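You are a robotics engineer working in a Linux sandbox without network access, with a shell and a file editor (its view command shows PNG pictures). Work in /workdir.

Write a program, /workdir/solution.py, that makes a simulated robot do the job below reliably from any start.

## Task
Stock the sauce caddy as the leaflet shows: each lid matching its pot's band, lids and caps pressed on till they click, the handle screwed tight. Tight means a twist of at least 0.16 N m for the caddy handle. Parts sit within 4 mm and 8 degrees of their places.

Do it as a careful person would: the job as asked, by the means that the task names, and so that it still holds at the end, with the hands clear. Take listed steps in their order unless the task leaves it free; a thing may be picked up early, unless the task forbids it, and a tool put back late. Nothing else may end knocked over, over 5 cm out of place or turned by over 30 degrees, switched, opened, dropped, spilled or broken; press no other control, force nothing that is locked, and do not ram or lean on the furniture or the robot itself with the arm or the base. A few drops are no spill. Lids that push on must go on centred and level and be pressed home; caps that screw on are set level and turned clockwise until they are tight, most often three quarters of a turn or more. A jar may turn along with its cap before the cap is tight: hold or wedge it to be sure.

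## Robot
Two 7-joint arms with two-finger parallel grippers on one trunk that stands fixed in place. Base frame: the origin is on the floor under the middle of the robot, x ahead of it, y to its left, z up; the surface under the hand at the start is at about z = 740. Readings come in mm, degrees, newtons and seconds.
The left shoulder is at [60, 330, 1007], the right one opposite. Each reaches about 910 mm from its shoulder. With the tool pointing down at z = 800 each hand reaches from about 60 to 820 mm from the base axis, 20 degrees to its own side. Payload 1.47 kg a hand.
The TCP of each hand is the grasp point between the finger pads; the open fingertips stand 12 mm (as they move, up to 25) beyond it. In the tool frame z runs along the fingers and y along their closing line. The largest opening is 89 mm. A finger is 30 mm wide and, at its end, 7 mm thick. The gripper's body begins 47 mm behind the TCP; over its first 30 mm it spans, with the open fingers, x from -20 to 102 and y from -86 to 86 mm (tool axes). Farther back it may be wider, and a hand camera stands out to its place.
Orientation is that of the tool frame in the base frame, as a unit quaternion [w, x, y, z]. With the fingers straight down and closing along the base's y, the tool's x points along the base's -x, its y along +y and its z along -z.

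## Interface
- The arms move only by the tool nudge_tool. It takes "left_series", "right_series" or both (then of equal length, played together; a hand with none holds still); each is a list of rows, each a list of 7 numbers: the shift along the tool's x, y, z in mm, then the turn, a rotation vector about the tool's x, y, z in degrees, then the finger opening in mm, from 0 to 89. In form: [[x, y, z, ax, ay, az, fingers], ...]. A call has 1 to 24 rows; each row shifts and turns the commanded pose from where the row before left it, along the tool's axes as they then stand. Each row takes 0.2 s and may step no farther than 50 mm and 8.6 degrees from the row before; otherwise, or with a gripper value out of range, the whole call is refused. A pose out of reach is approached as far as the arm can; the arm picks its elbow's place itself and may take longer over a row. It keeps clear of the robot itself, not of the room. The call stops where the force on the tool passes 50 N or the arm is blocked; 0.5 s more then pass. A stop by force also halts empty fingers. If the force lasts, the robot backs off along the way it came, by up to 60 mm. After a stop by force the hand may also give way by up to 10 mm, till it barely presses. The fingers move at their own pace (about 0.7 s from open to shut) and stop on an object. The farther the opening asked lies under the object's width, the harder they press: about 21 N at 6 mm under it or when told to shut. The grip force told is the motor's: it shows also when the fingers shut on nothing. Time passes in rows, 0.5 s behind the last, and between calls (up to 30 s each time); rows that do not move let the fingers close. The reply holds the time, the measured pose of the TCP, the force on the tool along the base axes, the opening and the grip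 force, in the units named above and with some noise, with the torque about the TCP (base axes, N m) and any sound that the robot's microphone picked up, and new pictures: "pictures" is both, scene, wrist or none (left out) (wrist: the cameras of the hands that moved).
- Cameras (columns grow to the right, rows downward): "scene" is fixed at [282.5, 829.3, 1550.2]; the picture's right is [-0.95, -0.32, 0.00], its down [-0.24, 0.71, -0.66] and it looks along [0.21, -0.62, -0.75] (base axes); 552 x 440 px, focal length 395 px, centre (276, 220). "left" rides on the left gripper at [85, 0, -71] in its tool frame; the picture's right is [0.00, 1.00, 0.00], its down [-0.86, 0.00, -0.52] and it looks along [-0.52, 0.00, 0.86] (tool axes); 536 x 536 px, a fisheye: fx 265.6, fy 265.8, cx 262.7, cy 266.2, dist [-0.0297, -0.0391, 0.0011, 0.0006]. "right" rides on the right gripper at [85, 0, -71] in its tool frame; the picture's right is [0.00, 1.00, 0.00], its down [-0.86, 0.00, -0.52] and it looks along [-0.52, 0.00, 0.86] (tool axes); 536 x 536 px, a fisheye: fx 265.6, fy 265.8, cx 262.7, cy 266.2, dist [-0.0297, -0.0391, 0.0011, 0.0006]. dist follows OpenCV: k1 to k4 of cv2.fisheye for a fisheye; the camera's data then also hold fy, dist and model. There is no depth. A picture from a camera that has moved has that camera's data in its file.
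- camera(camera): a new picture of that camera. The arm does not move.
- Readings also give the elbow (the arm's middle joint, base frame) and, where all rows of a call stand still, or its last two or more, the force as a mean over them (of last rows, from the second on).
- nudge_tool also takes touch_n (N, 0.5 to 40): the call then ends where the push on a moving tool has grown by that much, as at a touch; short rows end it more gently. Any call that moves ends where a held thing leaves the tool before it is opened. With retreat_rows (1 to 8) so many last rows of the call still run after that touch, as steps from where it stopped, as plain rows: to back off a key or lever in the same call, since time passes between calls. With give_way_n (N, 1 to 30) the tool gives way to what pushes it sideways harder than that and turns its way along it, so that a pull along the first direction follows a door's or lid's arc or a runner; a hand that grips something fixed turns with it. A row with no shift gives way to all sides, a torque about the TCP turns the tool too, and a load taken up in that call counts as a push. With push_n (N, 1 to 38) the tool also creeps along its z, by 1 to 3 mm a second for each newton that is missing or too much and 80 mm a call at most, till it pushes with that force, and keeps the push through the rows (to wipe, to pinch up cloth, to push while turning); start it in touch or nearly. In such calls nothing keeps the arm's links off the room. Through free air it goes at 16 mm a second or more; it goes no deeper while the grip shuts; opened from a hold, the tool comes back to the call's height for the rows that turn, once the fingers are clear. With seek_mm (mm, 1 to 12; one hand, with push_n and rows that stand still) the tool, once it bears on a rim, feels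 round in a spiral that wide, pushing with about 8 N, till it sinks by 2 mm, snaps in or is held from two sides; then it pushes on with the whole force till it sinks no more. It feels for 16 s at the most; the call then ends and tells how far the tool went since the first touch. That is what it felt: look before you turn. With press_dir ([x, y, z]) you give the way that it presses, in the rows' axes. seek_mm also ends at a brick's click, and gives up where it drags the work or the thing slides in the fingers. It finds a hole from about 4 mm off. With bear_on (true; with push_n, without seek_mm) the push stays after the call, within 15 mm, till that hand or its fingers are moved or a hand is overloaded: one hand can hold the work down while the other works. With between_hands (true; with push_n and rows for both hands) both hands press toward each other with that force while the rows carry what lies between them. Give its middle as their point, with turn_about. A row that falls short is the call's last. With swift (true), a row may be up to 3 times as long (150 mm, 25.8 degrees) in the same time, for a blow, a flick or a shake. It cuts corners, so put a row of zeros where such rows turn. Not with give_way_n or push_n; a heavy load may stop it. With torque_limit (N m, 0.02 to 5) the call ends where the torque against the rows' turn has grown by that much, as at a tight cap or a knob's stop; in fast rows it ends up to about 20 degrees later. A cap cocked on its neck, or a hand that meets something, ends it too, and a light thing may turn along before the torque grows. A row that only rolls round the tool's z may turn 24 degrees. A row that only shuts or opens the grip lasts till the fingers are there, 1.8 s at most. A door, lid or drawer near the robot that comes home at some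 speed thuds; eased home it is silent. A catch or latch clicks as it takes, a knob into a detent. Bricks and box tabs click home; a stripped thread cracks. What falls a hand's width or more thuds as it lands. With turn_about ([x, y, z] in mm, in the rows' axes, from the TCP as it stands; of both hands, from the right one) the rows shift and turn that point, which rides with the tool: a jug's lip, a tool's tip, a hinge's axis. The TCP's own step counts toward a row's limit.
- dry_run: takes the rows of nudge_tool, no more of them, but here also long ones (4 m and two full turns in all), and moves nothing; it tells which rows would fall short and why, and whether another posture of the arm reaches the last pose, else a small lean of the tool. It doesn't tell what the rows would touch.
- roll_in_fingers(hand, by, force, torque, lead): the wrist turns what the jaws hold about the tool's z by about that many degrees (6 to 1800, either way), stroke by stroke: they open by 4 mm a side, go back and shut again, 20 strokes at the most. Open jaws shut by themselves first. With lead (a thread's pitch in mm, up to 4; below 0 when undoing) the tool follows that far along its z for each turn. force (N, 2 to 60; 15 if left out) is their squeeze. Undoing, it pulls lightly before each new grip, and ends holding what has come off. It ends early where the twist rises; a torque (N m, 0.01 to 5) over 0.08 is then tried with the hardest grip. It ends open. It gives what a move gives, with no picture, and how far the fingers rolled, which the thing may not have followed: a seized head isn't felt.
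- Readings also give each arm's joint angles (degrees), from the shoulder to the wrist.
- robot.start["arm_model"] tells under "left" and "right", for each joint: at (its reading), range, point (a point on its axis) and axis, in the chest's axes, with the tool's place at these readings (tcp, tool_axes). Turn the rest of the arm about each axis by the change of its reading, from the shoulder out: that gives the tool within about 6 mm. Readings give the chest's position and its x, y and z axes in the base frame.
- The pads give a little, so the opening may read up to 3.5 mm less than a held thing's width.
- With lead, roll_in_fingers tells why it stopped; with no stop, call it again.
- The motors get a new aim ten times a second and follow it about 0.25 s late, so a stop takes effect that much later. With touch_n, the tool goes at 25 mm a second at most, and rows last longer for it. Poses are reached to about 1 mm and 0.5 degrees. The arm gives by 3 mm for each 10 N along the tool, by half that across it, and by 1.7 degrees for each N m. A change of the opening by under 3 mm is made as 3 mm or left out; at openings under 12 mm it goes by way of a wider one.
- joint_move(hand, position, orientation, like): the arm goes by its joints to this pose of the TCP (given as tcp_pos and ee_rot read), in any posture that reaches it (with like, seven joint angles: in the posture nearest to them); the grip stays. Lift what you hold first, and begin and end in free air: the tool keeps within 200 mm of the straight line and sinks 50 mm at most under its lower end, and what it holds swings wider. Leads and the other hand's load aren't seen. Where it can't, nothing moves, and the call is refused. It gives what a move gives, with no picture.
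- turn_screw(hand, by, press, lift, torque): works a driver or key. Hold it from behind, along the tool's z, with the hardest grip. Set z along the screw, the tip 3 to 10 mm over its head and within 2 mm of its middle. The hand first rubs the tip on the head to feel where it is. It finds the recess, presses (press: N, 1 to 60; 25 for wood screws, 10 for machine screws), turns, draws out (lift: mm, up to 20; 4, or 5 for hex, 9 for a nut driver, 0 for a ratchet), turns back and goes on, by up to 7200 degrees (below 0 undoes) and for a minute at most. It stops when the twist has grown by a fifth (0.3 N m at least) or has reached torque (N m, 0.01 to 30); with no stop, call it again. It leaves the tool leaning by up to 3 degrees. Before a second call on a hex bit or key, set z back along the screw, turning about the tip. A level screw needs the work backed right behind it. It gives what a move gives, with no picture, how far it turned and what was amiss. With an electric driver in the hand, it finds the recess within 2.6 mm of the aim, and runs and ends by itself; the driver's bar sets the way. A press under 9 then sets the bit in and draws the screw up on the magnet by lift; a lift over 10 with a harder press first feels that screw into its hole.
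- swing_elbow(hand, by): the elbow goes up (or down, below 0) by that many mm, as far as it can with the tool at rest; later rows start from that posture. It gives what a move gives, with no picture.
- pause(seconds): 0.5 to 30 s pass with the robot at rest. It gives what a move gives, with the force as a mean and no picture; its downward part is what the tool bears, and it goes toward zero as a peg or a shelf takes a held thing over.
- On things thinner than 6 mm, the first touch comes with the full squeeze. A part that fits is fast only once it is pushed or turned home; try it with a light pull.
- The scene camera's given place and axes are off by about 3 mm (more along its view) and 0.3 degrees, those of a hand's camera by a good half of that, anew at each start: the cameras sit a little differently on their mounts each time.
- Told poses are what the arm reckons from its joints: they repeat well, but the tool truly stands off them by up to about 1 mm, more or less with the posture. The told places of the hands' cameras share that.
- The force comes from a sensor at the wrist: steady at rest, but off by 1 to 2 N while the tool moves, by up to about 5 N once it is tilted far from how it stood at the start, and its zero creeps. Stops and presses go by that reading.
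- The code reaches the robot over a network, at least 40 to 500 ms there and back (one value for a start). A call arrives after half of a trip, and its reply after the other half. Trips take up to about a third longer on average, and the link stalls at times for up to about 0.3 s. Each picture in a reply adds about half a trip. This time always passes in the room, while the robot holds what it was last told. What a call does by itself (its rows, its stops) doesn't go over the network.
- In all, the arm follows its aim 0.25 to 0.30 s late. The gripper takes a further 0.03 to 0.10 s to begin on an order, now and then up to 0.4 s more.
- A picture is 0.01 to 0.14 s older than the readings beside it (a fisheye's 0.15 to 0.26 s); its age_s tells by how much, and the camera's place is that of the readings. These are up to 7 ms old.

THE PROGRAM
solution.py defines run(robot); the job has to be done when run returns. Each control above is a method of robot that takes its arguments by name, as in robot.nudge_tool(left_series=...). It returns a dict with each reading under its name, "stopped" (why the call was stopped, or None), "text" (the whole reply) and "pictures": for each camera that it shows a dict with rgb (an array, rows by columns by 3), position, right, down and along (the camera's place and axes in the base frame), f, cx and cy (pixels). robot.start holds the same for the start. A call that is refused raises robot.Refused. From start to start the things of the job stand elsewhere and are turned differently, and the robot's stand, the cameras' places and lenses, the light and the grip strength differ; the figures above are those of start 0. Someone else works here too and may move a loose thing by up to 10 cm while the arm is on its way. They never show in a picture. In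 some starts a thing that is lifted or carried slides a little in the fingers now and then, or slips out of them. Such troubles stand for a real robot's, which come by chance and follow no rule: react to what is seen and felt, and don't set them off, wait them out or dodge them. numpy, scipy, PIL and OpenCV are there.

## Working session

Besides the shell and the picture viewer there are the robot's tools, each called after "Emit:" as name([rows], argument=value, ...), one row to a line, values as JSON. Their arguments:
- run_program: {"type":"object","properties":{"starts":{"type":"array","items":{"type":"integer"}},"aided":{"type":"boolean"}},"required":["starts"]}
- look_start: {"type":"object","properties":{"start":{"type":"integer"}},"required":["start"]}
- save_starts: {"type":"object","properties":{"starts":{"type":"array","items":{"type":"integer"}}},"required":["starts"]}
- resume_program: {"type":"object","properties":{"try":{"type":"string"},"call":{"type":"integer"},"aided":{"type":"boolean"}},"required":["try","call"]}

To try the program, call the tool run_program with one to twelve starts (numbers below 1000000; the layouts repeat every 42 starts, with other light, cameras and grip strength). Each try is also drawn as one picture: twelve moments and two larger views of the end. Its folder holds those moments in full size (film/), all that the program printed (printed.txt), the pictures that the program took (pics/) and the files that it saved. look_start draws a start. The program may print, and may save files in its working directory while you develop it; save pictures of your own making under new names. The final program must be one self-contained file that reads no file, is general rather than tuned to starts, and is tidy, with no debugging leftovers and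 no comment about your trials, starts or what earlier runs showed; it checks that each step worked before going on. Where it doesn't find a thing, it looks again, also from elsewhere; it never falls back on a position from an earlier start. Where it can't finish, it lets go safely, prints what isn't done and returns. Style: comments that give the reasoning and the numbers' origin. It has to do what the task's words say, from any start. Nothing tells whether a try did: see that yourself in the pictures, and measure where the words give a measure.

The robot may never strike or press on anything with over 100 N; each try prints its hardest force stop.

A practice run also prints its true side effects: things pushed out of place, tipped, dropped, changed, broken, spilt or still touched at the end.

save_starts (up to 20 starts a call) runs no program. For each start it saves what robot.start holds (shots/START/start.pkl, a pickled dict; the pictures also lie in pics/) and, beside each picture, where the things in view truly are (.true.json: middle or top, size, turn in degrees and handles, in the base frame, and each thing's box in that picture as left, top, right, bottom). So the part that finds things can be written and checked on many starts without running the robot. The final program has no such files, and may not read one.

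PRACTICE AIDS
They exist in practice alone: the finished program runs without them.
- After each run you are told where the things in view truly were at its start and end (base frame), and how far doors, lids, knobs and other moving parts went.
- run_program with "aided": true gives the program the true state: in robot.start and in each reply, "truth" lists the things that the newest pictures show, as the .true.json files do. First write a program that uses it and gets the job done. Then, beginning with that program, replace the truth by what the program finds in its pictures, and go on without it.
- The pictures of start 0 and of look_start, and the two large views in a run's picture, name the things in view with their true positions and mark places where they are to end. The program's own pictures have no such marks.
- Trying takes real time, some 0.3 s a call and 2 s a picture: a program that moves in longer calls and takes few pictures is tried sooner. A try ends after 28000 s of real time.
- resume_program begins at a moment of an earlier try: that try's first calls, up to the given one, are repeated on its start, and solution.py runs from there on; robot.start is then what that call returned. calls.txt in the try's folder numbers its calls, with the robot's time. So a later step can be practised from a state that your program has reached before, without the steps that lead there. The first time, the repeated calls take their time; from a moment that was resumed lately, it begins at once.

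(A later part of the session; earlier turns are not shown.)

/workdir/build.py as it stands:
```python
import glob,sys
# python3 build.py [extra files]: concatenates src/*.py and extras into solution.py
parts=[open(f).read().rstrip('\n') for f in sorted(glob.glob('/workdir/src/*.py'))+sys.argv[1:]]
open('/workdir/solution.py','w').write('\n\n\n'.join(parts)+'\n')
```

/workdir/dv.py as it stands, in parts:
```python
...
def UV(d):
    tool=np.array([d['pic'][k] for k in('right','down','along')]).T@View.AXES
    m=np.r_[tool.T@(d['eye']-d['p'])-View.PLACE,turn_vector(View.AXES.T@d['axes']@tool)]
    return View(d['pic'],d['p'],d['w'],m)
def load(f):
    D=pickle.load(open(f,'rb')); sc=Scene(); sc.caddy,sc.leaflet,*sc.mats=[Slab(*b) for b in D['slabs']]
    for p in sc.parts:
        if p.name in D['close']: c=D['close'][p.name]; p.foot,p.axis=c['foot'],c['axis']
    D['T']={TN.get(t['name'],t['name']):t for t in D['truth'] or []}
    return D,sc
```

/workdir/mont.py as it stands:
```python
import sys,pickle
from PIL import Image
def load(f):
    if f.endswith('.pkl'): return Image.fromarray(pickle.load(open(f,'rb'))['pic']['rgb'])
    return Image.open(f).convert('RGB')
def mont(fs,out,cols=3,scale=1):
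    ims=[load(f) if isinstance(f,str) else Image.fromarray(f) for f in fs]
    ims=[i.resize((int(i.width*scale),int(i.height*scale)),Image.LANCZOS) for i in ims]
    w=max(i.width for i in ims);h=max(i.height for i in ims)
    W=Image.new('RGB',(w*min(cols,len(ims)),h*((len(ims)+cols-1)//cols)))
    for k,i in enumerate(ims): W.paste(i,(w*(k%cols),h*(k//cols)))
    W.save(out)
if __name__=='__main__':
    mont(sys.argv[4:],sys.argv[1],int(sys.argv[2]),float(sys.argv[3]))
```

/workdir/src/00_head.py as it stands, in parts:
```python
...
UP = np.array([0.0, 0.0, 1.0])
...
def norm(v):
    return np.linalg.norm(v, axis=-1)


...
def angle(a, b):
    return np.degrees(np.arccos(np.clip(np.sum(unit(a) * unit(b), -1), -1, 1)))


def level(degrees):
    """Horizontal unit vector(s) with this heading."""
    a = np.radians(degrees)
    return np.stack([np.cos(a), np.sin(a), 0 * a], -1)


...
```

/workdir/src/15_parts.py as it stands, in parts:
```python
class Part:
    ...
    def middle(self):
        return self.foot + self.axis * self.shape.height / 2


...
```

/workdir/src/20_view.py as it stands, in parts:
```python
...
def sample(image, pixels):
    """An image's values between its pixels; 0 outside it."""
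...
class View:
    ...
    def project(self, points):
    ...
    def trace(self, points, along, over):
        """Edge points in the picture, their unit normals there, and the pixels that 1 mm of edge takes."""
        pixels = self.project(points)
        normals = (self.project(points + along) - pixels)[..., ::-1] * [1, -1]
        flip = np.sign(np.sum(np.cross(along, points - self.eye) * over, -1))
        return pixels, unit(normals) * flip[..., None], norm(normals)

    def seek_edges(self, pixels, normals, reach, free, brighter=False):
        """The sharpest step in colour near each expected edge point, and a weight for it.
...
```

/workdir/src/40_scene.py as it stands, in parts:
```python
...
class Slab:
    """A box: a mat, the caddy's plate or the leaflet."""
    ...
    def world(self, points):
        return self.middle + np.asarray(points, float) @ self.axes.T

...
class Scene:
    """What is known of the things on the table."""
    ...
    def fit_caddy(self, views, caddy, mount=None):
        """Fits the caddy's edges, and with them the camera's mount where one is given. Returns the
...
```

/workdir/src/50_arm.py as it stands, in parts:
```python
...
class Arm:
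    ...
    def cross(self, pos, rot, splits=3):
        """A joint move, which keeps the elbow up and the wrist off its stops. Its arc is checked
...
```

```bash
cd /workdir; cat /tmp/a.txt /tmp/b.txt | grep -v '\[\]'; wc /tmp/a.txt /tmp/b.txt; grep -v '^        ' runs/016_start4/printed.txt | cut -c1-220 | head -120
```

```text
14 [('salt shaker', 579, 26, 0), ('pepper shaker', 585, 19, 0)]
18 [('salt shaker', 757, 15, 0), ('pepper shaker', 755, 15, 0), ('vinegar cruet', 11, 48, 0)]
24 [('salt shaker', 292, 90, 0), ('pepper shaker', 678, 1, 0)]
26 [('onion pot', 8, 16, 0)]
28 [('celery pot', 7, 15, 0), ('oil cruet', 17, 42, 0)]
30 [('salt shaker', 8, 19, 0)]
34 [('salt shaker', 630, 8, 0)]
5 [('vinegar cruet', 12, 45, 0)]
21 [('celery pot', 4, 72, 90), ('garlic lid', 7, 16, 0), ('pepper shaker', 14, 33, 0), ('vinegar cruet', 27, 50, 0)]
31 [('celery pot', 4, 69, 90)]
35 [('celery lid', 10, 20, 0)]
39 [('pepper shaker', 211, 21, 58)]
 21  95 448 /tmp/a.txt
 21  77 340 /tmp/b.txt
 42 172 788 total
   identify[0] carrot pot 0.53 [435 388 772] 0; celery pot 0.49 [486 528 769] 23; onion pot 0.44 [ 476 -327  772] 0; garlic pot 0.55 [ 520 -165  772] 0; tomato pot 0.41 [596 334 773] 3; walnut pot 0.27 [346 461 770] 47; 
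== carrot pot call 58 t 132 cpu 32
   refit[2] carrot pot True 0.53->0.50 foot [435.5 390.1 750. ] tilt 0 moved 1.2 err [ 0.5  0.1 -0.1] ttilt 0
   hop left slant 0 w 49 foot [-0.   0.  42.9] lean 0->0 to None
       touch_n  tcp [436.2 390.8 792.8] foot None F [ 0.4 -0.6  0. ] T [9. 6. 0.] w 60.9
   picked [-0.5  0.  42.4] 0.0 w 48.3
   grip[3] d [-0.6 -0.1  0.6] da [ 0.2 -0.4  0. ] [-0.1 -0.  -0.6]
   aim[4] [468.2 184.1 748. ] d [ 0.8 -0.   0. ] 
   grip[5] d [ 0.1 -0.2  0.2] da [-0.2  0.1 -0. ] [-0.2 -0.2 -0.7]
   aim[6] [468.3 184.4 748. ] d [0.1 0.3 0. ] 
       touch_n stop tcp [469.9 184.  790.3] foot [469.1 184.7 747.1] F [-0.1 -0.1  0.2] T [7. 2. 1.] w 48.3
== celery pot call 78 t 189 cpu 35
   refit[8] celery pot True 0.49->0.55 foot [486.3 520.6 747.8] tilt 22 moved 0.8 err [-0.1  0.2  0.1] ttilt 22
   hop left slant 0 w 49 foot [-0.   0.  42.9] lean 22->0 to None
       touch_n  tcp [485.1 536.3 787.3] foot None F [ 0.  -0.9  0.2] T [12. -1.  0.] w 61.1
   picked [ 0.7 -0.  42.5] -0.2 w 48.3
      STOP # 98 stopped in row 5 (left hand): the held thing left the tool; the commanded pose is now the measured one
celery pot: stopped in row 5 (left hand): the held thing left the tool; the commanded pose is now the measured one
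== celery pot call 102 t 222 cpu 38
   identify[10] celery pot 0.44 [446 572 765] 94
   refit[11] celery pot True 0.44->0.47 foot [448.1 550.9 764.9] tilt 91 moved 1.6 err [-0.6  0.7 -0.4] ttilt 90
   hop left slant -36 w 49 foot [24.1  0.  41. ] lean 55->36 to None
       touch_n  tcp [443.8 597.5 768.5] foot None F [ 0.3 -1.2  0.5] T [13.  1. -2.] w 61.1
   picked [25.1  0.  40.9] -36.3 w 48.3
   grip[12] d [-1.5 -0.2  5.1] da [-2.6 -0.3  2. ] [-3.   3.8 -3.1]
   aim[13] [466.6 113.4 748. ] d [-0.4  3.   0. ] 
   grip[14] d [-0.  -0.3  0. ] da [ 0.   0.1 -0. ] [-3.8  4.  -2.7]
   aim[15] [466.4 113.3 748. ] d [-0.2 -0.1  0. ] 
       touch_n stop tcp [473.3 104.9 810.7] foot [466.2 113.3 760.2] F [-0.5 -0.9  0. ] T [ 9.  0. -6.] w 48.3
      STOP # 138 stopped in row 2 (left hand): it sank and bears again, or is held from two sides; the commanded pose is now the measured one
       push_n,seek_mm,press_dir stop tcp [471.1 105.8 796.6] foot [464.2 114.1 746.1] F [ 0.2 -1.   0.7] T [11. -4. -7.] w 48.3
       ['the left tool went since the first touch: [-2.0, 1.5, -14.0]', 'stopped in row 2 (left hand): it sank and bears again, or is held from two sides; the commanded pose is now the measured one']
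== onion pot call 140 t 296 cpu 46
   refit[17] onion pot True 0.44->0.45 foot [ 477.1 -327.3  750. ] tilt 0 moved 0.3 err [ 1.1 -0.3 -0.1] ttilt 0
   hop right slant 0 w 49 foot [-0.   0.  42.9] lean 0->0 to None
       touch_n  tcp [ 478.7 -326.3  792.7] foot None F [0.3 0.2 0.2] T [-3.  6.  1.] w 60.9
   picked [ 0.1 -0.  43.5] -0.0 w 48.1
      heard thud # 155
      STOP # 155 stopped (right hand): the held thing left the tool; the commanded pose is now the measured one
onion pot: stopped (right hand): the held thing left the tool; the commanded pose is now the measured one
== onion pot call 159 t 328 cpu 49
   identify[19] onion pot 0.36 [500  32 785] 2
   refit[20] onion pot True 0.36->0.37 foot [501.1  32.2 762. ] tilt 0 moved 1.0 err [ 0.1  0.2 -2.1] ttilt 0
   hop left slant 0 w 49 foot [-0.   0.  42.9] lean 0->0 to None
       touch_n  tcp [501.1  32.2 804.9] foot None F [-0.1 -1.1 -0.1] T [16. -3.  0.] w 60.5
   picked [-0.4 -0.  43. ] 0.0 w 48.7
   grip[21] d [ 0.5 -0.4 -0.4] da [-0.1 -0.1  0. ] [-0.5  0.5 -1.8]
   aim[22] [464.5  37.5 748. ] d [-0.9 -1.8  0. ] 
   grip[23] d [ 0.3 -0.  -0.4] da [-0.1 -0.   0. ] [ 0.5  0.1 -1.8]
   aim[24] [464.7  37.4 748. ] d [ 0.1 -0.1  0. ] 
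       touch_n stop tcp [464.1  37.2 788.7] foot [464.7  37.2 746.5] F [-0.1 -1.2  0.1] T [16. -3.  0.] w 48.7
== garlic pot call 187 t 382 cpu 54
   refit[26] garlic pot True 0.55->0.57 foot [ 519.7 -165.3  750. ] tilt 0 moved 0.6 err [ 0.7 -0.3 -0.1] ttilt 0
   hop right slant 0 w 49 foot [-0.   0.  42.9] lean 0->0 to None
       touch_n  tcp [ 520.2 -164.7  792. ] foot None F [0.4 0.1 0.2] T [-1.  7.  2.] w 61.1
   picked [-0.3 -0.  42.4] 0.2 w 48.1
   grip[27] d [-0.  -0.4  0.4] da [-0.   0.3  0. ] [ 0.6  0.8 -0.5]
   aim[28] [462.7 -36.1 748. ] d [-0.8  0.5  0. ] 
   grip[29] d [ 0.  -0.1  0.2] da [-0.2  0.1  0. ] [ 1.   0.6 -1.1]
   aim[30] [462.9 -36.3 748. ] d [ 0.2 -0.1  0. ] 
       touch_n stop tcp [463.1 -36.3 790.4] foot [462.8 -36.4 747.3] F [0.4 0.1 0. ] T [-2.  8.  2.] w 48.1
== tomato pot call 212 t 425 cpu 57
   refit[32] tomato pot True 0.41->0.47 foot [594.4 334.3 750. ] tilt 0 moved 1.9 err [ 0.4  0.3 -0.1] ttilt 0
   hop left slant 0 w 49 foot [-0.   0.  42.9] lean 0->0 to None
       touch_n  tcp [594.3 334.4 792.7] foot None F [-0.1 -1.1  0.2] T [17. -4.  0.] w 60.9
   picked [ 0.1 -0.  43. ] 0.0 w 48.3
   grip[33] d [-0.5 -0.4  0.8] da [ 0.  -0.1  0. ] [ 0.7 -0.2 -1.1]
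   aim[34] [542.6 183.4 748. ] d [ 1.  -0.7  0. ] 
   grip[35] d [-0.2 -0.1  0.2] da [ 0.   0.1 -0. ] [-0.1  0.6 -1.4]
   aim[36] [542.5 183.4 748. ] d [-0. -0.  0.] 
       touch_n stop tcp [542.9 182.6 790.8] foot [542.5 183.3 746.8] F [ 0.  -1.1  0.5] T [16. -2.  1.] w 48.3
== walnut pot call 237 t 469 cpu 61
   refit[38] walnut pot False 0.27->0.27 foot [363.3 460.7 755.3] tilt 47 moved 0.0 err [-29.5 777.5   2. ] ttilt 22
   identify[39] walnut pot 0.19 [322 251 764] 90
   refit[40] walnut pot False 0.19->0.19 foot [299.7 251.5 764.3] tilt 90 moved 0.0 err [-53.4 567.6  -4.5] ttilt 22
   identify[41] walnut pot 0.20 [500 375 779] 26
   refit[42] walnut pot False 0.20->0.20 foot [498.4 385.6 758.8] tilt 26 moved 0.0 err [124.4 691.9  10.5] ttilt 22
   identify[43] walnut pot 0.24 [249 530 769] 58
   refit[44] walnut pot False 0.24->0.24 foot [269.2 529.4 757.8] tilt 58 moved 0.0 err [-126.2  846.5    0.9] ttilt 22
   identify[45] walnut pot 0.18 [446 732 769] 63
   refit[46] walnut pot False 0.18->0.18 foot [464.5 741.9 758.8] tilt 63 moved 0.0 err [  70.6 1048.4    0.4] ttilt 22
   identify[47] walnut pot 0.21 [326 521 764] 88
   refit[48] walnut pot False 0.21->0.21 foot [304.  521.2 763.8] tilt 88 moved 0.0 err [-49.1 837.   -4.6] ttilt 22
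   identify[49] walnut pot 0.16 [312 312 765] 94
walnut pot: it was not found
== walnut pot call 307 t 595 cpu 82
   refit[51] walnut pot False 0.16->0.16 foot [335.2 310.3 766.7] tilt 94 moved 0.0 err [-63.5 628.9  -3.9] ttilt 22
   identify[52] walnut pot 0.28 [487 533 769] 64
   refit[53] walnut pot False 0.28->0.28 foot [486.1 512.8 759.2] tilt 64 moved 0.0 err [111.  849.4   0.1] ttilt 22
   identify[54] walnut pot 0.27 [257 673 771] 44
   refit[55] walnut pot False 0.27->0.27 foot [273.5 672.3 754.6] tilt 44 moved 0.0 err [-118.4  989.3    2. ] ttilt 22
   identify[56] walnut pot 0.19 [463 750 765] 95
   refit[57] walnut pot False 0.19->0.19 foot [479.1 767.4 767.9] tilt 95 moved 0.0 err [  87.3 1067.    -3.3] ttilt 22
   identify[58] walnut pot 0.21 [341 777 768] 67
   refit[59] walnut pot False 0.21->0.21 foot [362.3 777.4 759.8] tilt 67 moved 0.0 err [ -34.9 1093.1   -0.4] ttilt 22
   identify[60] walnut pot 0.24 [290 547 771] 116
   refit[61] walnut pot False 0.24->0.24 foot [309.2 556.3 781.2] tilt 116 moved 0.0 err [-85.5 863.5   2.2] ttilt 22
   identify[62] walnut pot 0.17 [282 361 772] 127
walnut pot: it was not found
== walnut pot call 382 t 729 cpu 103
   refit[64] walnut pot False 0.17->0.17 foot [297.1 350.8 786.5] tilt 127 moved 0.0 err [-93.7 677.4   3.6] ttilt 22
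   identify[65] walnut pot 0.22 [496 390 777] 17
   refit[66] walnut pot False 0.22->0.22 foot [503.1 393.3 756. ] tilt 17 moved 0.0 err [121.  706.8   8.9] ttilt 22
   identify[67] walnut pot 0.27 [277 543 769] 59
   refit[68] walnut pot False 0.27->0.27 foot [278.8 523.4 758. ] tilt 59 moved 0.0 err [-98.2 859.    0.8] ttilt 22
   identify[69] walnut pot 0.22 [465 744 766] 98
   refit[70] walnut pot False 0.22->0.22 foot [480.6 762.2 769.9] tilt 98 moved 0.0 err [  89.9 1061.    -2.4] ttilt 22
   identify[71] walnut pot 0.22 [345 771 768] 66
   refit[72] walnut pot False 0.22->0.22 foot [366.4 771.4 759.5] tilt 66 moved 0.0 err [ -30.5 1087.4   -0.1] ttilt 22
   identify[73] walnut pot 0.19 [328 568 764] 93
   refit[74] walnut pot False 0.19->0.19 foot [305.7 567.6 766.1] tilt 93 moved 0.0 err [-47.5 884.   -4. ] ttilt 22
   identify[75] walnut pot 0.21 [500 728 769] 63
walnut pot: it was not found
== carrot lid call 448 t 854 cpu 123
   refit[77] carrot lid True 0.56->0.66 foot [513.  389.8 750. ] tilt 0 moved 0.4 err [ 0.  -0.2 -0.5] ttilt 0
   hop left slant 0 w 56 foot [-0.   0.  24.2] lean 0->0 to None
       touch_n  tcp [514.7 390.9 773.7] foot None F [-0.2 -1.1  0.1] T [18. -6. -1.] w 67.6
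   picked [-0.5 -0.  24. ] 0.1 w 56.5
   grip[78] d [-0.1 -0.5  0.3] da [-0.1  0.2  0. ] [ 1.4  0.7 -0.8]
   aim[79] [469.3 184.1 786. ] d [ 0.7 -0.5  0. ]  err [ 0.3  0.1 -0.1] ttilt 0
```

View /workdir/runs/016_start4/film.png

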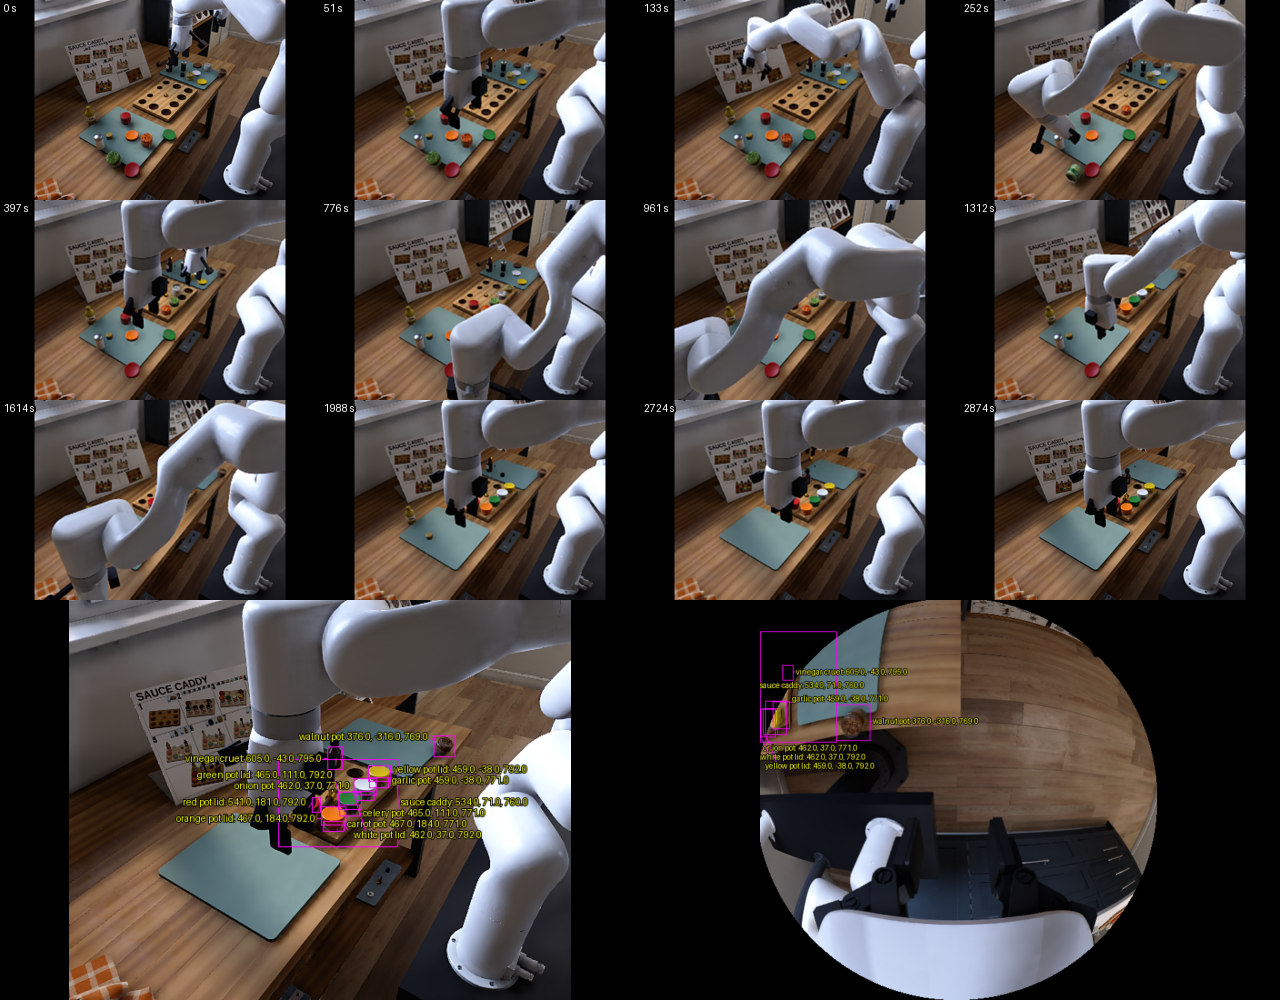

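```bash
cd /workdir && grep -v '^        ' runs/016_start4/printed.txt | cut -c1-170 | sed -n '121,$p' | grep -v -e 'identify' -e 'False' -e 'picked' -e 'foot None' -e 'aim\[' -e '^left' -e '^right' | head -150; tail -5 runs/016_start4/calls.txt | cut -c1-300
```

```text
   grip[80] d [-0.2 -0.   0.2] da [ 0.3 -0.1  0. ] [ 1.5  0.3 -1.8]
       touch_n  tcp [469.8 184.  811.6] foot [469.3 184.6 787.1] F [ 0.2 -1.1  0.1] T [18. -6. -1.] w 56.5
      heard snap # 490
== celery lid call 491 t 924 cpu 126
   refit[83] celery lid True 0.62->0.62 foot [385.9 298.6 747.4] tilt 15 moved 0.5 err [ 1.4  0.5 -1.3] ttilt 16
   hop right slant 0 w 56 foot [-0.   0.  24.2] lean 15->0 to None
   grip[84] d [-0.5 -0.3  0.1] da [-0.8 -0.2  0. ] [ 0.7  0.7 -1.7]
   grip[86] d [-0.1  0.   0.2] da [-0.  -0.1  0. ] [ 0.4  0.6 -1.4]
       touch_n  tcp [468.4 112.5 813. ] foot [467.9 112.8 787.4] F [ 0.3 -0.1  0.5] T [1. 6. 3.] w 56.1
      heard snap # 529
== onion lid call 530 t 994 cpu 128
   refit[89] onion lid True 0.72->0.68 foot [ 514.6 -245.7  750. ] tilt 0 moved 0.9 err [ 0.6 -0.7 -0.5] ttilt 0
   hop right slant 0 w 56 foot [-0.   0.  24.2] lean 0->0 to None
   grip[90] d [ 0.3 -0.3  0.6] da [-0.4 -0.1  0. ] [ 1.5  1.8 -1.3]
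   grip[92] d [-0.2 -0.   0.2] da [ 0.1  0.  -0. ] [ 0.9  1.2 -1.6]
       touch_n  tcp [465.7  38.3 811.3] foot [465.3  38.4 786.8] F [0.7 0.6 0.4] T [-3.  8.  2.] w 56.5
      heard snap # 569
== garlic lid call 570 t 1065 cpu 131
   refit[95] garlic lid True 0.66->0.64 foot [ 442.7 -170.8  750. ] tilt 0 moved 1.9 err [ 0.7  0.2 -0.5] ttilt 0
   hop right slant 0 w 56 foot [-0.   0.  24.2] lean 0->0 to None
   grip[96] d [ 1.1 -0.5  1.8] da [0.4 0.6 0. ] [ 1.3  0.6 -1.9]
   grip[98] d [-0.   0.   0.1] da [0. 0. 0.] [ 1.2  1.1 -1.7]
       touch_n  tcp [462.2 -37.3 811.9] foot [463.2 -36.7 786.9] F [-0.1  0.5  0.7] T [-4.  8.  3.] w 56.5
      heard snap # 612
== tomato lid call 613 t 1145 cpu 134
   refit[101] tomato lid True 0.55->0.57 foot [406.5 520.8 745.6] tilt 11 moved 0.5 err [ 0.1 -0.2 -1. ] ttilt 13
   hop left slant 0 w 56 foot [-0.   0.  24.2] lean 11->0 to None
   grip[102] d [ 0.  -0.2  0.1] da [ 1.9 -0.3  0. ] [ 0.5  0.1 -1.8]
   grip[104] d [-0.1 -0.2  0.2] da [ 0.4 -0.1  0. ] [ 0.6  0.  -1.3]
       touch_n  tcp [542.2 183.  811.5] foot [543.6 183.4 787.3] F [-0.1 -0.9  0.2] T [16. -5.  0.] w 56.5
      heard snap # 649
== walnut lid call 650 t 1215 cpu 137
   refit[107] walnut lid True 0.47->0.59 foot [ 553.4 -345.8  750. ] tilt 0 moved 3.3
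   hop right slant 0 w 56 foot [-0.   0.  24.2] lean 0->0 to (array([ 440.8, -240.5,  750. ]), array([0., 0., 1.]))
   grip[108] d [ 0.3 -0.4  1.6] da [0.6 0.4 0. ] 
       touch_n stop tcp [ 441.2 -241.3  773.9] foot [ 441.8 -240.7  748.5] F [0.3 0.3 1.3] T [-6. 10.  3.] w 56.5
   refit[109] walnut lid True 0.59->0.64 foot [ 441.2 -240.6  750. ] tilt 0 moved 1.6
   hop left slant 0 w 56 foot [-0.   0.  24.2] lean 0->0 to None
   grip[110] d [ 0.1 -0.4  0.6] da [-0.5  0.1  0. ] 
   grip[112] d [-0.1 -0.1  0.3] da [ 0.1  0.1 -0. ] 
       touch_n  tcp [494.2 749.5 811.8] foot [494.  749.5 786.9] F [-0.7 -1.4 -0.1] T [ 24. -13.   0.] w 56.1
walnut lid: it did not click
== walnut lid call 723 t 1406 cpu 146
   refit[118] walnut lid True 0.38->0.41 foot [479.5 737.5 744.7] tilt 10 moved 1.4
   hop left slant 0 w 56 foot [-0.   0.  24.2] lean 10->0 to None
   grip[119] d [-1.8 -0.   0.6] da [ 1.5 -5.5  0.3] 
   grip[121] d [ 0.  0. -0.] da [-0.1  0.  -0. ] 
       touch_n  tcp [305.5 682.9 811.9] foot [303.9 685.3 787.3] F [-0.9 -1.4 -0.1] T [ 24. -17.  -1.] w 56.7
      heard thud, thud # 748
walnut lid: it did not click
== walnut lid call 773 t 1507 cpu 152
walnut lid: it was not found
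== salt shaker call 842 t 1636 cpu 167
   refit[139] salt shaker True 0.55->0.53 foot [582.9 506.3 750. ] tilt 0 moved 0.6 err [-0.1  0.3  0.1] ttilt 0
   hop left slant 0 w 31 foot [-0.   0.  52.7] lean 0->0 to None
   grip[140] d [-1.  -0.5  1.8] da [-0.6 -0.3  0. ] [-0.4  0.5 -1.9]
   grip[142] d [ 0.2 -0.   0. ] da [-0.2  0.1  0. ] [ 0.1  0.5 -1.6]
       touch_n stop tcp [613.9 114.  800.4] foot [612.6 115.3 746.3] F [-0.8 -1.7  0. ] T [ 27. -18.  -1.] w 31.9
== pepper shaker call 862 t 1681 cpu 171
   refit[145] pepper shaker True 0.53->0.59 foot [ 605.1 -242.6  750. ] tilt 0 moved 0.4 err [1.1 0.4 0.1] ttilt 0
   hop right slant 0 w 31 foot [-0.   0.  52.7] lean 0->0 to None
   grip[146] d [-0.2 -0.4  0.3] da [0.6 0.2 0. ] [ 0.4 -0.  -0.5]
   grip[148] d [0.1 0.  0.1] da [-0.2 -0.3 -0. ] [ 0.4  1.  -0.8]
       touch_n stop tcp [611.1  24.9 813.4] foot [611.7  25.6 760.7] F [0.9 0.3 0.2] T [-8. 17.  3.] w 31.9
       push_n,seek_mm,press_dir  tcp [607.4  24.1 800.5] foot [608.3  24.4 747.8] F [ 1.5 -1.5  8.5] T [-9. 23.  4.] w 31.9
       ['the right tool went since the first touch: [-3.7, -1.1, -0.1]']
pepper shaker: the hand fell short of a pose
== pepper shaker call 889 t 1765 cpu 175
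pepper shaker: it was not found
== pepper shaker call 936 t 1880 cpu 192
pepper shaker: it was not found
== oil cruet call 1004 t 2072 cpu 225
   refit[179] oil cruet True 0.43->0.50 foot [733.7 417.5 740. ] tilt 0 moved 1.5 err [-0.3  0.5 -0. ] ttilt 0
   hop left slant 0 w 39 foot [-0.   0.  58.1] lean 0->0 to None
      STOP # 1017 stopped in row 5 (left hand): the held thing left the tool; the commanded pose is now the measured one
oil cruet: stopped in row 5 (left hand): the held thing left the tool; the commanded pose is now the measured one
== oil cruet call 1021 t 2104 cpu 228
   refit[182] oil cruet True 0.42->0.42 foot [748.5 403.8 761.8] tilt 92 moved 1.5 err [-0.3  0.1  0.1] ttilt 90
   hop left slant 252 w 39 foot [49.8  0.  -5.2] lean 16->18 to (array([605.9, 309.5, 769.6]), array([-1.,  0.,  0.]))
   grip[183] d [-0.6  0.2  0.8] da [-0.2  0.3 -0.5] [ 0.3 -0.2 -0.3]
       touch_n stop tcp [558.3 310.4 781.6] foot [606.3 310.1 770.9] F [-0.6 -1.8  0.9] T [ 28. -11.  -9.] w 38.9
   refit[184] oil cruet True 0.42->0.47 foot [606.4 310.9 770.5] tilt 91 moved 1.3 err [ 0.4 -0.4 -0.2] ttilt 90
   hop left slant -36 w 39 foot [29.2  0.  55.8] lean 55->36 to None
   grip[185] d [-1.  -0.8  0.3] da [ 0.6  0.4 -0.4] [0.1 1.2 2.1]
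   grip[187] d [-0.  -0.   0.1] da [ 0.   0.1 -0. ] [0.3 0.8 2. ]
       touch_n stop tcp [620.  185.7 824.7] foot [613.3 179.7 762.4] F [ 0.5 -1.7 -1. ] T [ 22.  -6. -10.] w 39.3
       push_n,seek_mm,press_dir  tcp [620.3 189.4 812.5] foot [613.2 181.4 750.5] F [-4.4 -8.   8.1] T [-1. 23. -3.] w 39.3
       ['the left tool went since the first touch: [0.5, 3.6, 0.1]']
oil cruet: the hand fell short of a pose
== oil cruet call 1089 t 2297 cpu 260
   refit[190] oil cruet True 0.47->0.37 foot [613.  179.5 748. ] tilt 0 moved 3.8 err [-0.  -0.5 -0. ] ttilt 0
   hop left slant 0 w 39 foot [-0.   0.  58.1] lean 0->0 to None
   grip[191] d [-1.1 -0.   0.2] da [ 1.2 -0.1  0. ] [ 0.9 -0.7 -0.8]
   grip[193] d [ 0.2 -0.5  0.4] da [0.2 0.3 0. ] [ 0.7 -0.3 -1.8]
       touch_n stop tcp [613.  179.1 806.4] foot [613.7 179.  747.4] F [-0.2 -2.   0.1] T [30. -6.  2.] w 39.7
== vinegar cruet call 1110 t 2347 cpu 263
   refit[196] vinegar cruet True 0.42->0.43 foot [ 677.6 -186.6  750. ] tilt 0 moved 0.7 err [ 0.6  0.4 -0. ] ttilt 0
   hop right slant 0 w 39 foot [-0.   0.  58.1] lean 0->0 to None
   grip[197] d [-1.6 -1.4  2.6] da [-0.  1.  0.] [-0.8  0.3 -2.8]
   grip[199] d [0.1 0.9 0.2] da [ 0.2 -0.7 -0. ] [-0.8 -0.6 -3. ]
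       touch_n stop tcp [606.2 -41.4 818.4] foot [605.6 -41.9 757.6] F [ 0.3  0.9 -0.9] T [-18.   7.   3.] w 39.7
      STOP # 1131 stopped in row 2 (right hand): it sank and bears again, or is held from two sides; the commanded pose is now the measured one
       push_n,seek_mm,press_dir stop tcp [603.6 -44.4 806.4] foot [604.3 -43.7 745.6] F [ 0.4  1.  -0.3] T [-23.   8.   1.] w 39.7
       ['the right tool went since the first touch: [-2.6, -3.0, 0.4]', 'stopped in row 2 (right hand): it sank and bears again, or is held from two sides; the commanded 
== oil cap call 1133 t 2409 cpu 266
   refit[202] oil cap True 0.51->0.54 foot [589.8 446.9 750. ] tilt 0 moved 0.4
   hop left slant 0 w 27 foot [-0.   0.  27.9] lean 0->0 to None
   grip[203] d [ 0.2 -0.3  0.2] da [ 0.1 -0.1 -0. ] 
   grip[205] d [-0.  0.  0.] da [-0. -0.  0.] 
       touch_n stop tcp [614.9 177.7 860.4] foot [615.1 178.  832.1] F [-0.4 -1.9  0.7] T [30. -5.  1.] w 26.9
      heard snap # 1171
== vinegar cap call 1172 t 2481 cpu 269
   refit[208] vinegar cap True 0.35->0.52 foot [ 576.3 -176.6  750. ] tilt 0 moved 8.9
   hop right slant 0 w 27 foot [-0.   0.  27.9] lean 0->0 to None
   grip[209] d [ 0.  -0.2  0.3] da [0.1 0.1 0. ] 
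   grip[211] d [-0.  -0.2  0.1] da [-0.1  0.2  0. ] 
       touch_n  tcp [607.6 -41.9 860.8] foot [606.9 -41.9 832.1] F [0.1 0.4 2.4] T [-23.   9.   3.] w 26.9
== handle call 1205 t 2549 cpu 272
   refit[214] handle True 0.42->0.39 foot [ 757.6 -348.9  751.2] tilt 87 moved 2.6
   hop right slant -90 w 22 foot [15.   0.  15.6] lean 3->0 to (array([ 609.6, -296. ,  765.4]), array([-0.7,  0.7,  0. ]))
   grip[215] d [ 0.3 -0.4  0. ] da [0.  0.  0.4] 
       touch_n stop tcp [ 598.3 -285.1  777.3] foot [ 609.1 -295.5  761.3] F [-0.1  1.4  0.6] T [-29.   3.   2.] w 23.5
   refit[216] handle True 0.39->0.60 foot [ 610.9 -291.8  761.4] tilt 88 moved 5.0
   hop left slant -36 w 31 foot [ 70.5   0.  120.4] lean 52->36 to (array([498.9, 309.1, 750. ]), array([0., 0., 1.]))
   grip[217] d [-3.3 -0.1  0.7] da [ 1.  -0.1 -0.7] 
       touch_n stop tcp [512.8 309.  889.5] foot [499.3 309.1 751.7] F [-1.  -1.7  0.3] T [ 24. -11. -15.] w 31.5
   refit[218] handle True 0.60->0.49 foot [497.8 307.7 750. ] tilt 0 moved 2.7
   hop left slant 0 w 31 foot [ -0.    0.  134.7] lean 0->0 to None
   grip[219] d [0.4 1.1 0.2] da [-0.2 -0.7  0. ] 
   grip[221] d [ 0.1  0.1 -0.3] da [-0.1 -0.   0. ] 
       touch_n stop tcp [535.3  70.1 914.5] foot [534.7  71.3 780.1] F [-0.3 -1.6  0.2] T [ 22. -10.   0.] w 31.5
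      STOP # 1276 the grip shut on nothing
time_s: 2867.1
chest position: [-0.0, 0.1, 1006.9]
chest axes: [[1.0, 0.0, 0.0], [0.0, 1.0, 0.0], [0.0, 0.0, 1.0]]
fingers rolled: 160.0
strokes: 2
stopped: the grip shut on nothing
not done: ['walnut pot', 'walnut lid', 'pepper shaker']
END 1279 2744.9154081344604 297.380369817
1275 2846.8 s nudge_tool
1276 2867.1 s roll_in_fingers
1277 2868.8 s nudge_tool
1278 2870.3 s nudge_tool
1279 2873.4 s joint_move
```

```bash
cd /workdir && cat >> dv.py <<'EOF'
def rec(run):
    R,P=pickle.load(open(glob.glob(f'/workdir/runs/{run}*/rec.pkl')[0],'rb')); return R,P
def scene_of(st):
    sc=Scene(); sc.caddy,sc.leaflet,*sc.mats=[Slab(*b) for b in st['slabs']]
    for p in sc.parts: p.score,p.foot,p.axis,p.done=st['parts'][p.name]
    sc.by={p.name:p for p in sc.parts}
    return sc
def crop(v,pt,r,size=400):
    c=v.project(np.array(pt,float)); s=size/2/r
    return cv2.warpAffine((255*(v.picture['rgb']/255)**.7).astype(np.uint8),np.array([[s,0,size/2-s*c[0]],[0,s,size/2-s*c[1]]]),(size,size),flags=cv2.INTER_CUBIC)
EOF
cat > /tmp/d.py <<'EOF'
import sys; sys.path.insert(0,'/workdir')
from dv import *
R,P=rec('016')
o=[]
for i in (220,222):
    v=UV(P[R[i][2][-1]]); o+=[(255*(v.picture['rgb']/255)**.7).astype(np.uint8),crop(v,(534,71,780),50,536)]
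mont(o,'v/a.png',2,.9)
EOF
python3 /tmp/d.py; ls -la runs/016_start4 | head
```

```text
total 235072
drwxr-xr-x  4 agent agent      4096 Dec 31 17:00 .
drwxr-xr-x 56 agent agent      4096 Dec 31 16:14 ..
-rw-r--r--  1 agent agent     30384 Jan  1  1970 calls.txt
drwxr-xr-x  2 agent agent      4096 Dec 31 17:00 film
-rw-r--r--  1 agent agent   1418640 Jan  1  1970 film.png
drwxr-xr-x  2 agent agent     20480 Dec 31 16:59 pics
-rw-r--r--  1 agent agent     41724 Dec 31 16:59 printed.txt
-rw-r--r--  1 agent agent 239083851 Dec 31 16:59 rec.pkl
-rw-r--r--  1 agent agent     79252 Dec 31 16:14 solution.py
```

View /workdir/v/a.png

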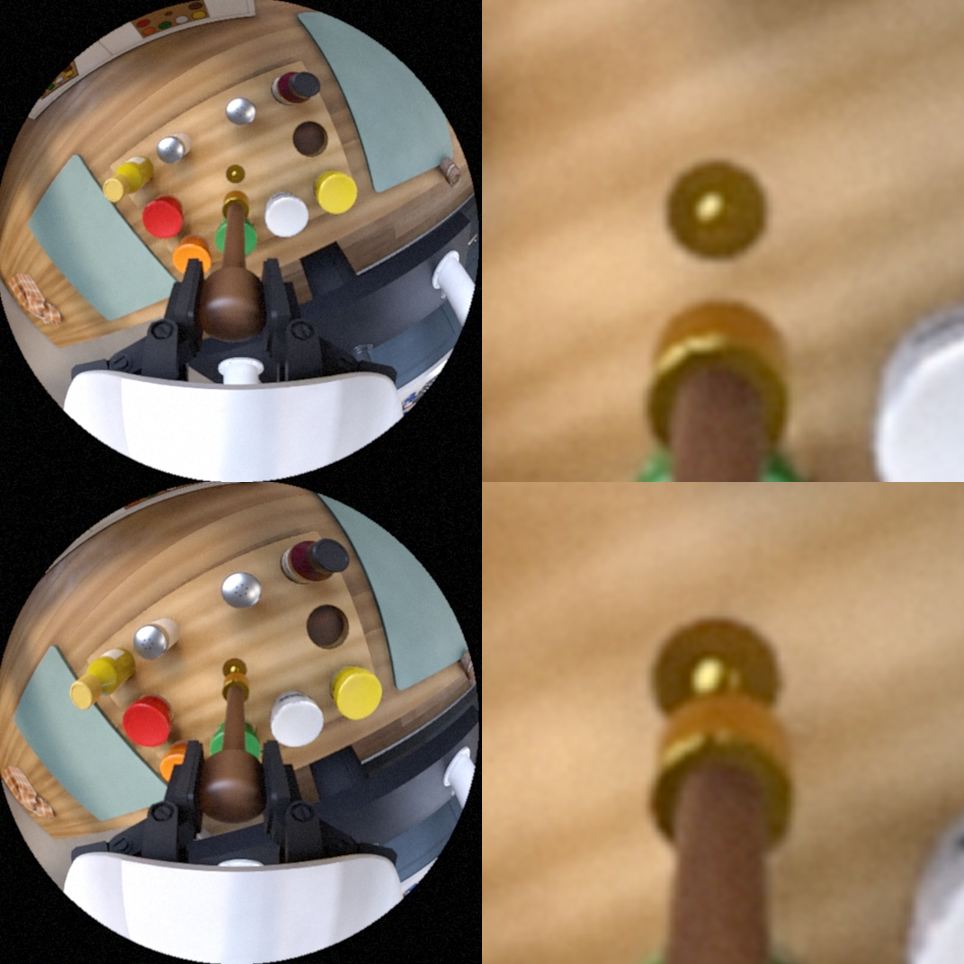

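```bash
cd /workdir
df -h /workdir | tail -1; ls runs/016_start4/pics | head -4; cat > /tmp/d.py <<'EOF'
import sys; sys.path.insert(0,'/workdir')
from dv import *
R,P=rec('016')
pt=np.array([539,72.5,768.]);o=[]
c=[(norm(d['eye']-pt)/np.sin(np.radians(angle(d['eye']-pt,UP))),i) for i,d in enumerate(P[:60])]
for _,i in sorted(c):
    v=UV(P[i])
    if sample(v.free,v.project(pt))>.9 and len(o)<6: o.append(crop(v,pt,28,330)); print(i,v.eye-pt)
mont(o,'v/a.png',3)
EOF
python3 /tmp/d.py
```

```text
/dev/vda        252G  3.8G   78G   5% /
000_left.json
000_left.png
000_right.json
000_right.png
35 [ 12.34 -45.53  61.47]
56 [ 84.73  88.08 124.9 ]
46 [-16.02 -96.02 123.41]
24 [ 10.84  89.11 124.94]
2 [-158.5   -12.33  164.88]
13 [  36.13 -126.75  165.89]
```

View /workdir/v/a.png

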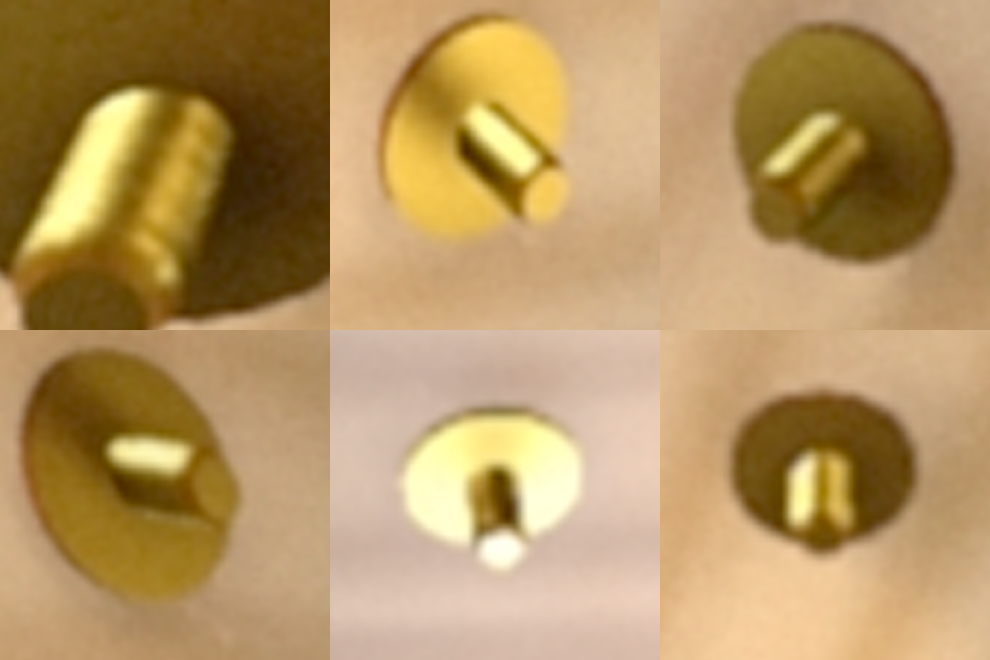

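```bash
cd /workdir && cat > /tmp/d.py <<'EOF'
import sys; sys.path.insert(0,'/workdir')
from dv import *
R,P=rec('016'); sc=scene_of(R[1][3])
for ids in ([0,1,2,3],[10,11,12,13]):
    vs=[UV(P[i]) for i in ids]; ag,c,_=sc.fit_caddy(vs,sc.caddy); print(ag,c.middle)
    rays=level(np.arange(0,360,6.)); x=np.array([0,2,763,13.])
    for it in range(4):
        f=lambda x:c.world([x[0],x[1],x[2]-c.middle[2]])+x[3]*rays
        E=[]
        for v in vs:
            px,n,_=v.trace(f(x),np.cross(UP,rays),rays); E.append((n,*v.seek_edges(px,n,3,v.free)))
        x=least_squares(lambda x:np.concatenate([w*np.sum((v.project(f(x))-fd)*n,1) for v,(n,fd,w) in zip(vs,E)]),x,loss='cauchy',f_scale=.4).x
    print(x)
EOF
python3 /tmp/d.py
```

```text
0.9677436638982783 [537.91  72.47 751.  ]
[ -0.06   2.26 763.67  13.07]
0.9657956857338477 [537.47  71.98 751.  ]
[ -0.     2.27 763.51  13.16]
```

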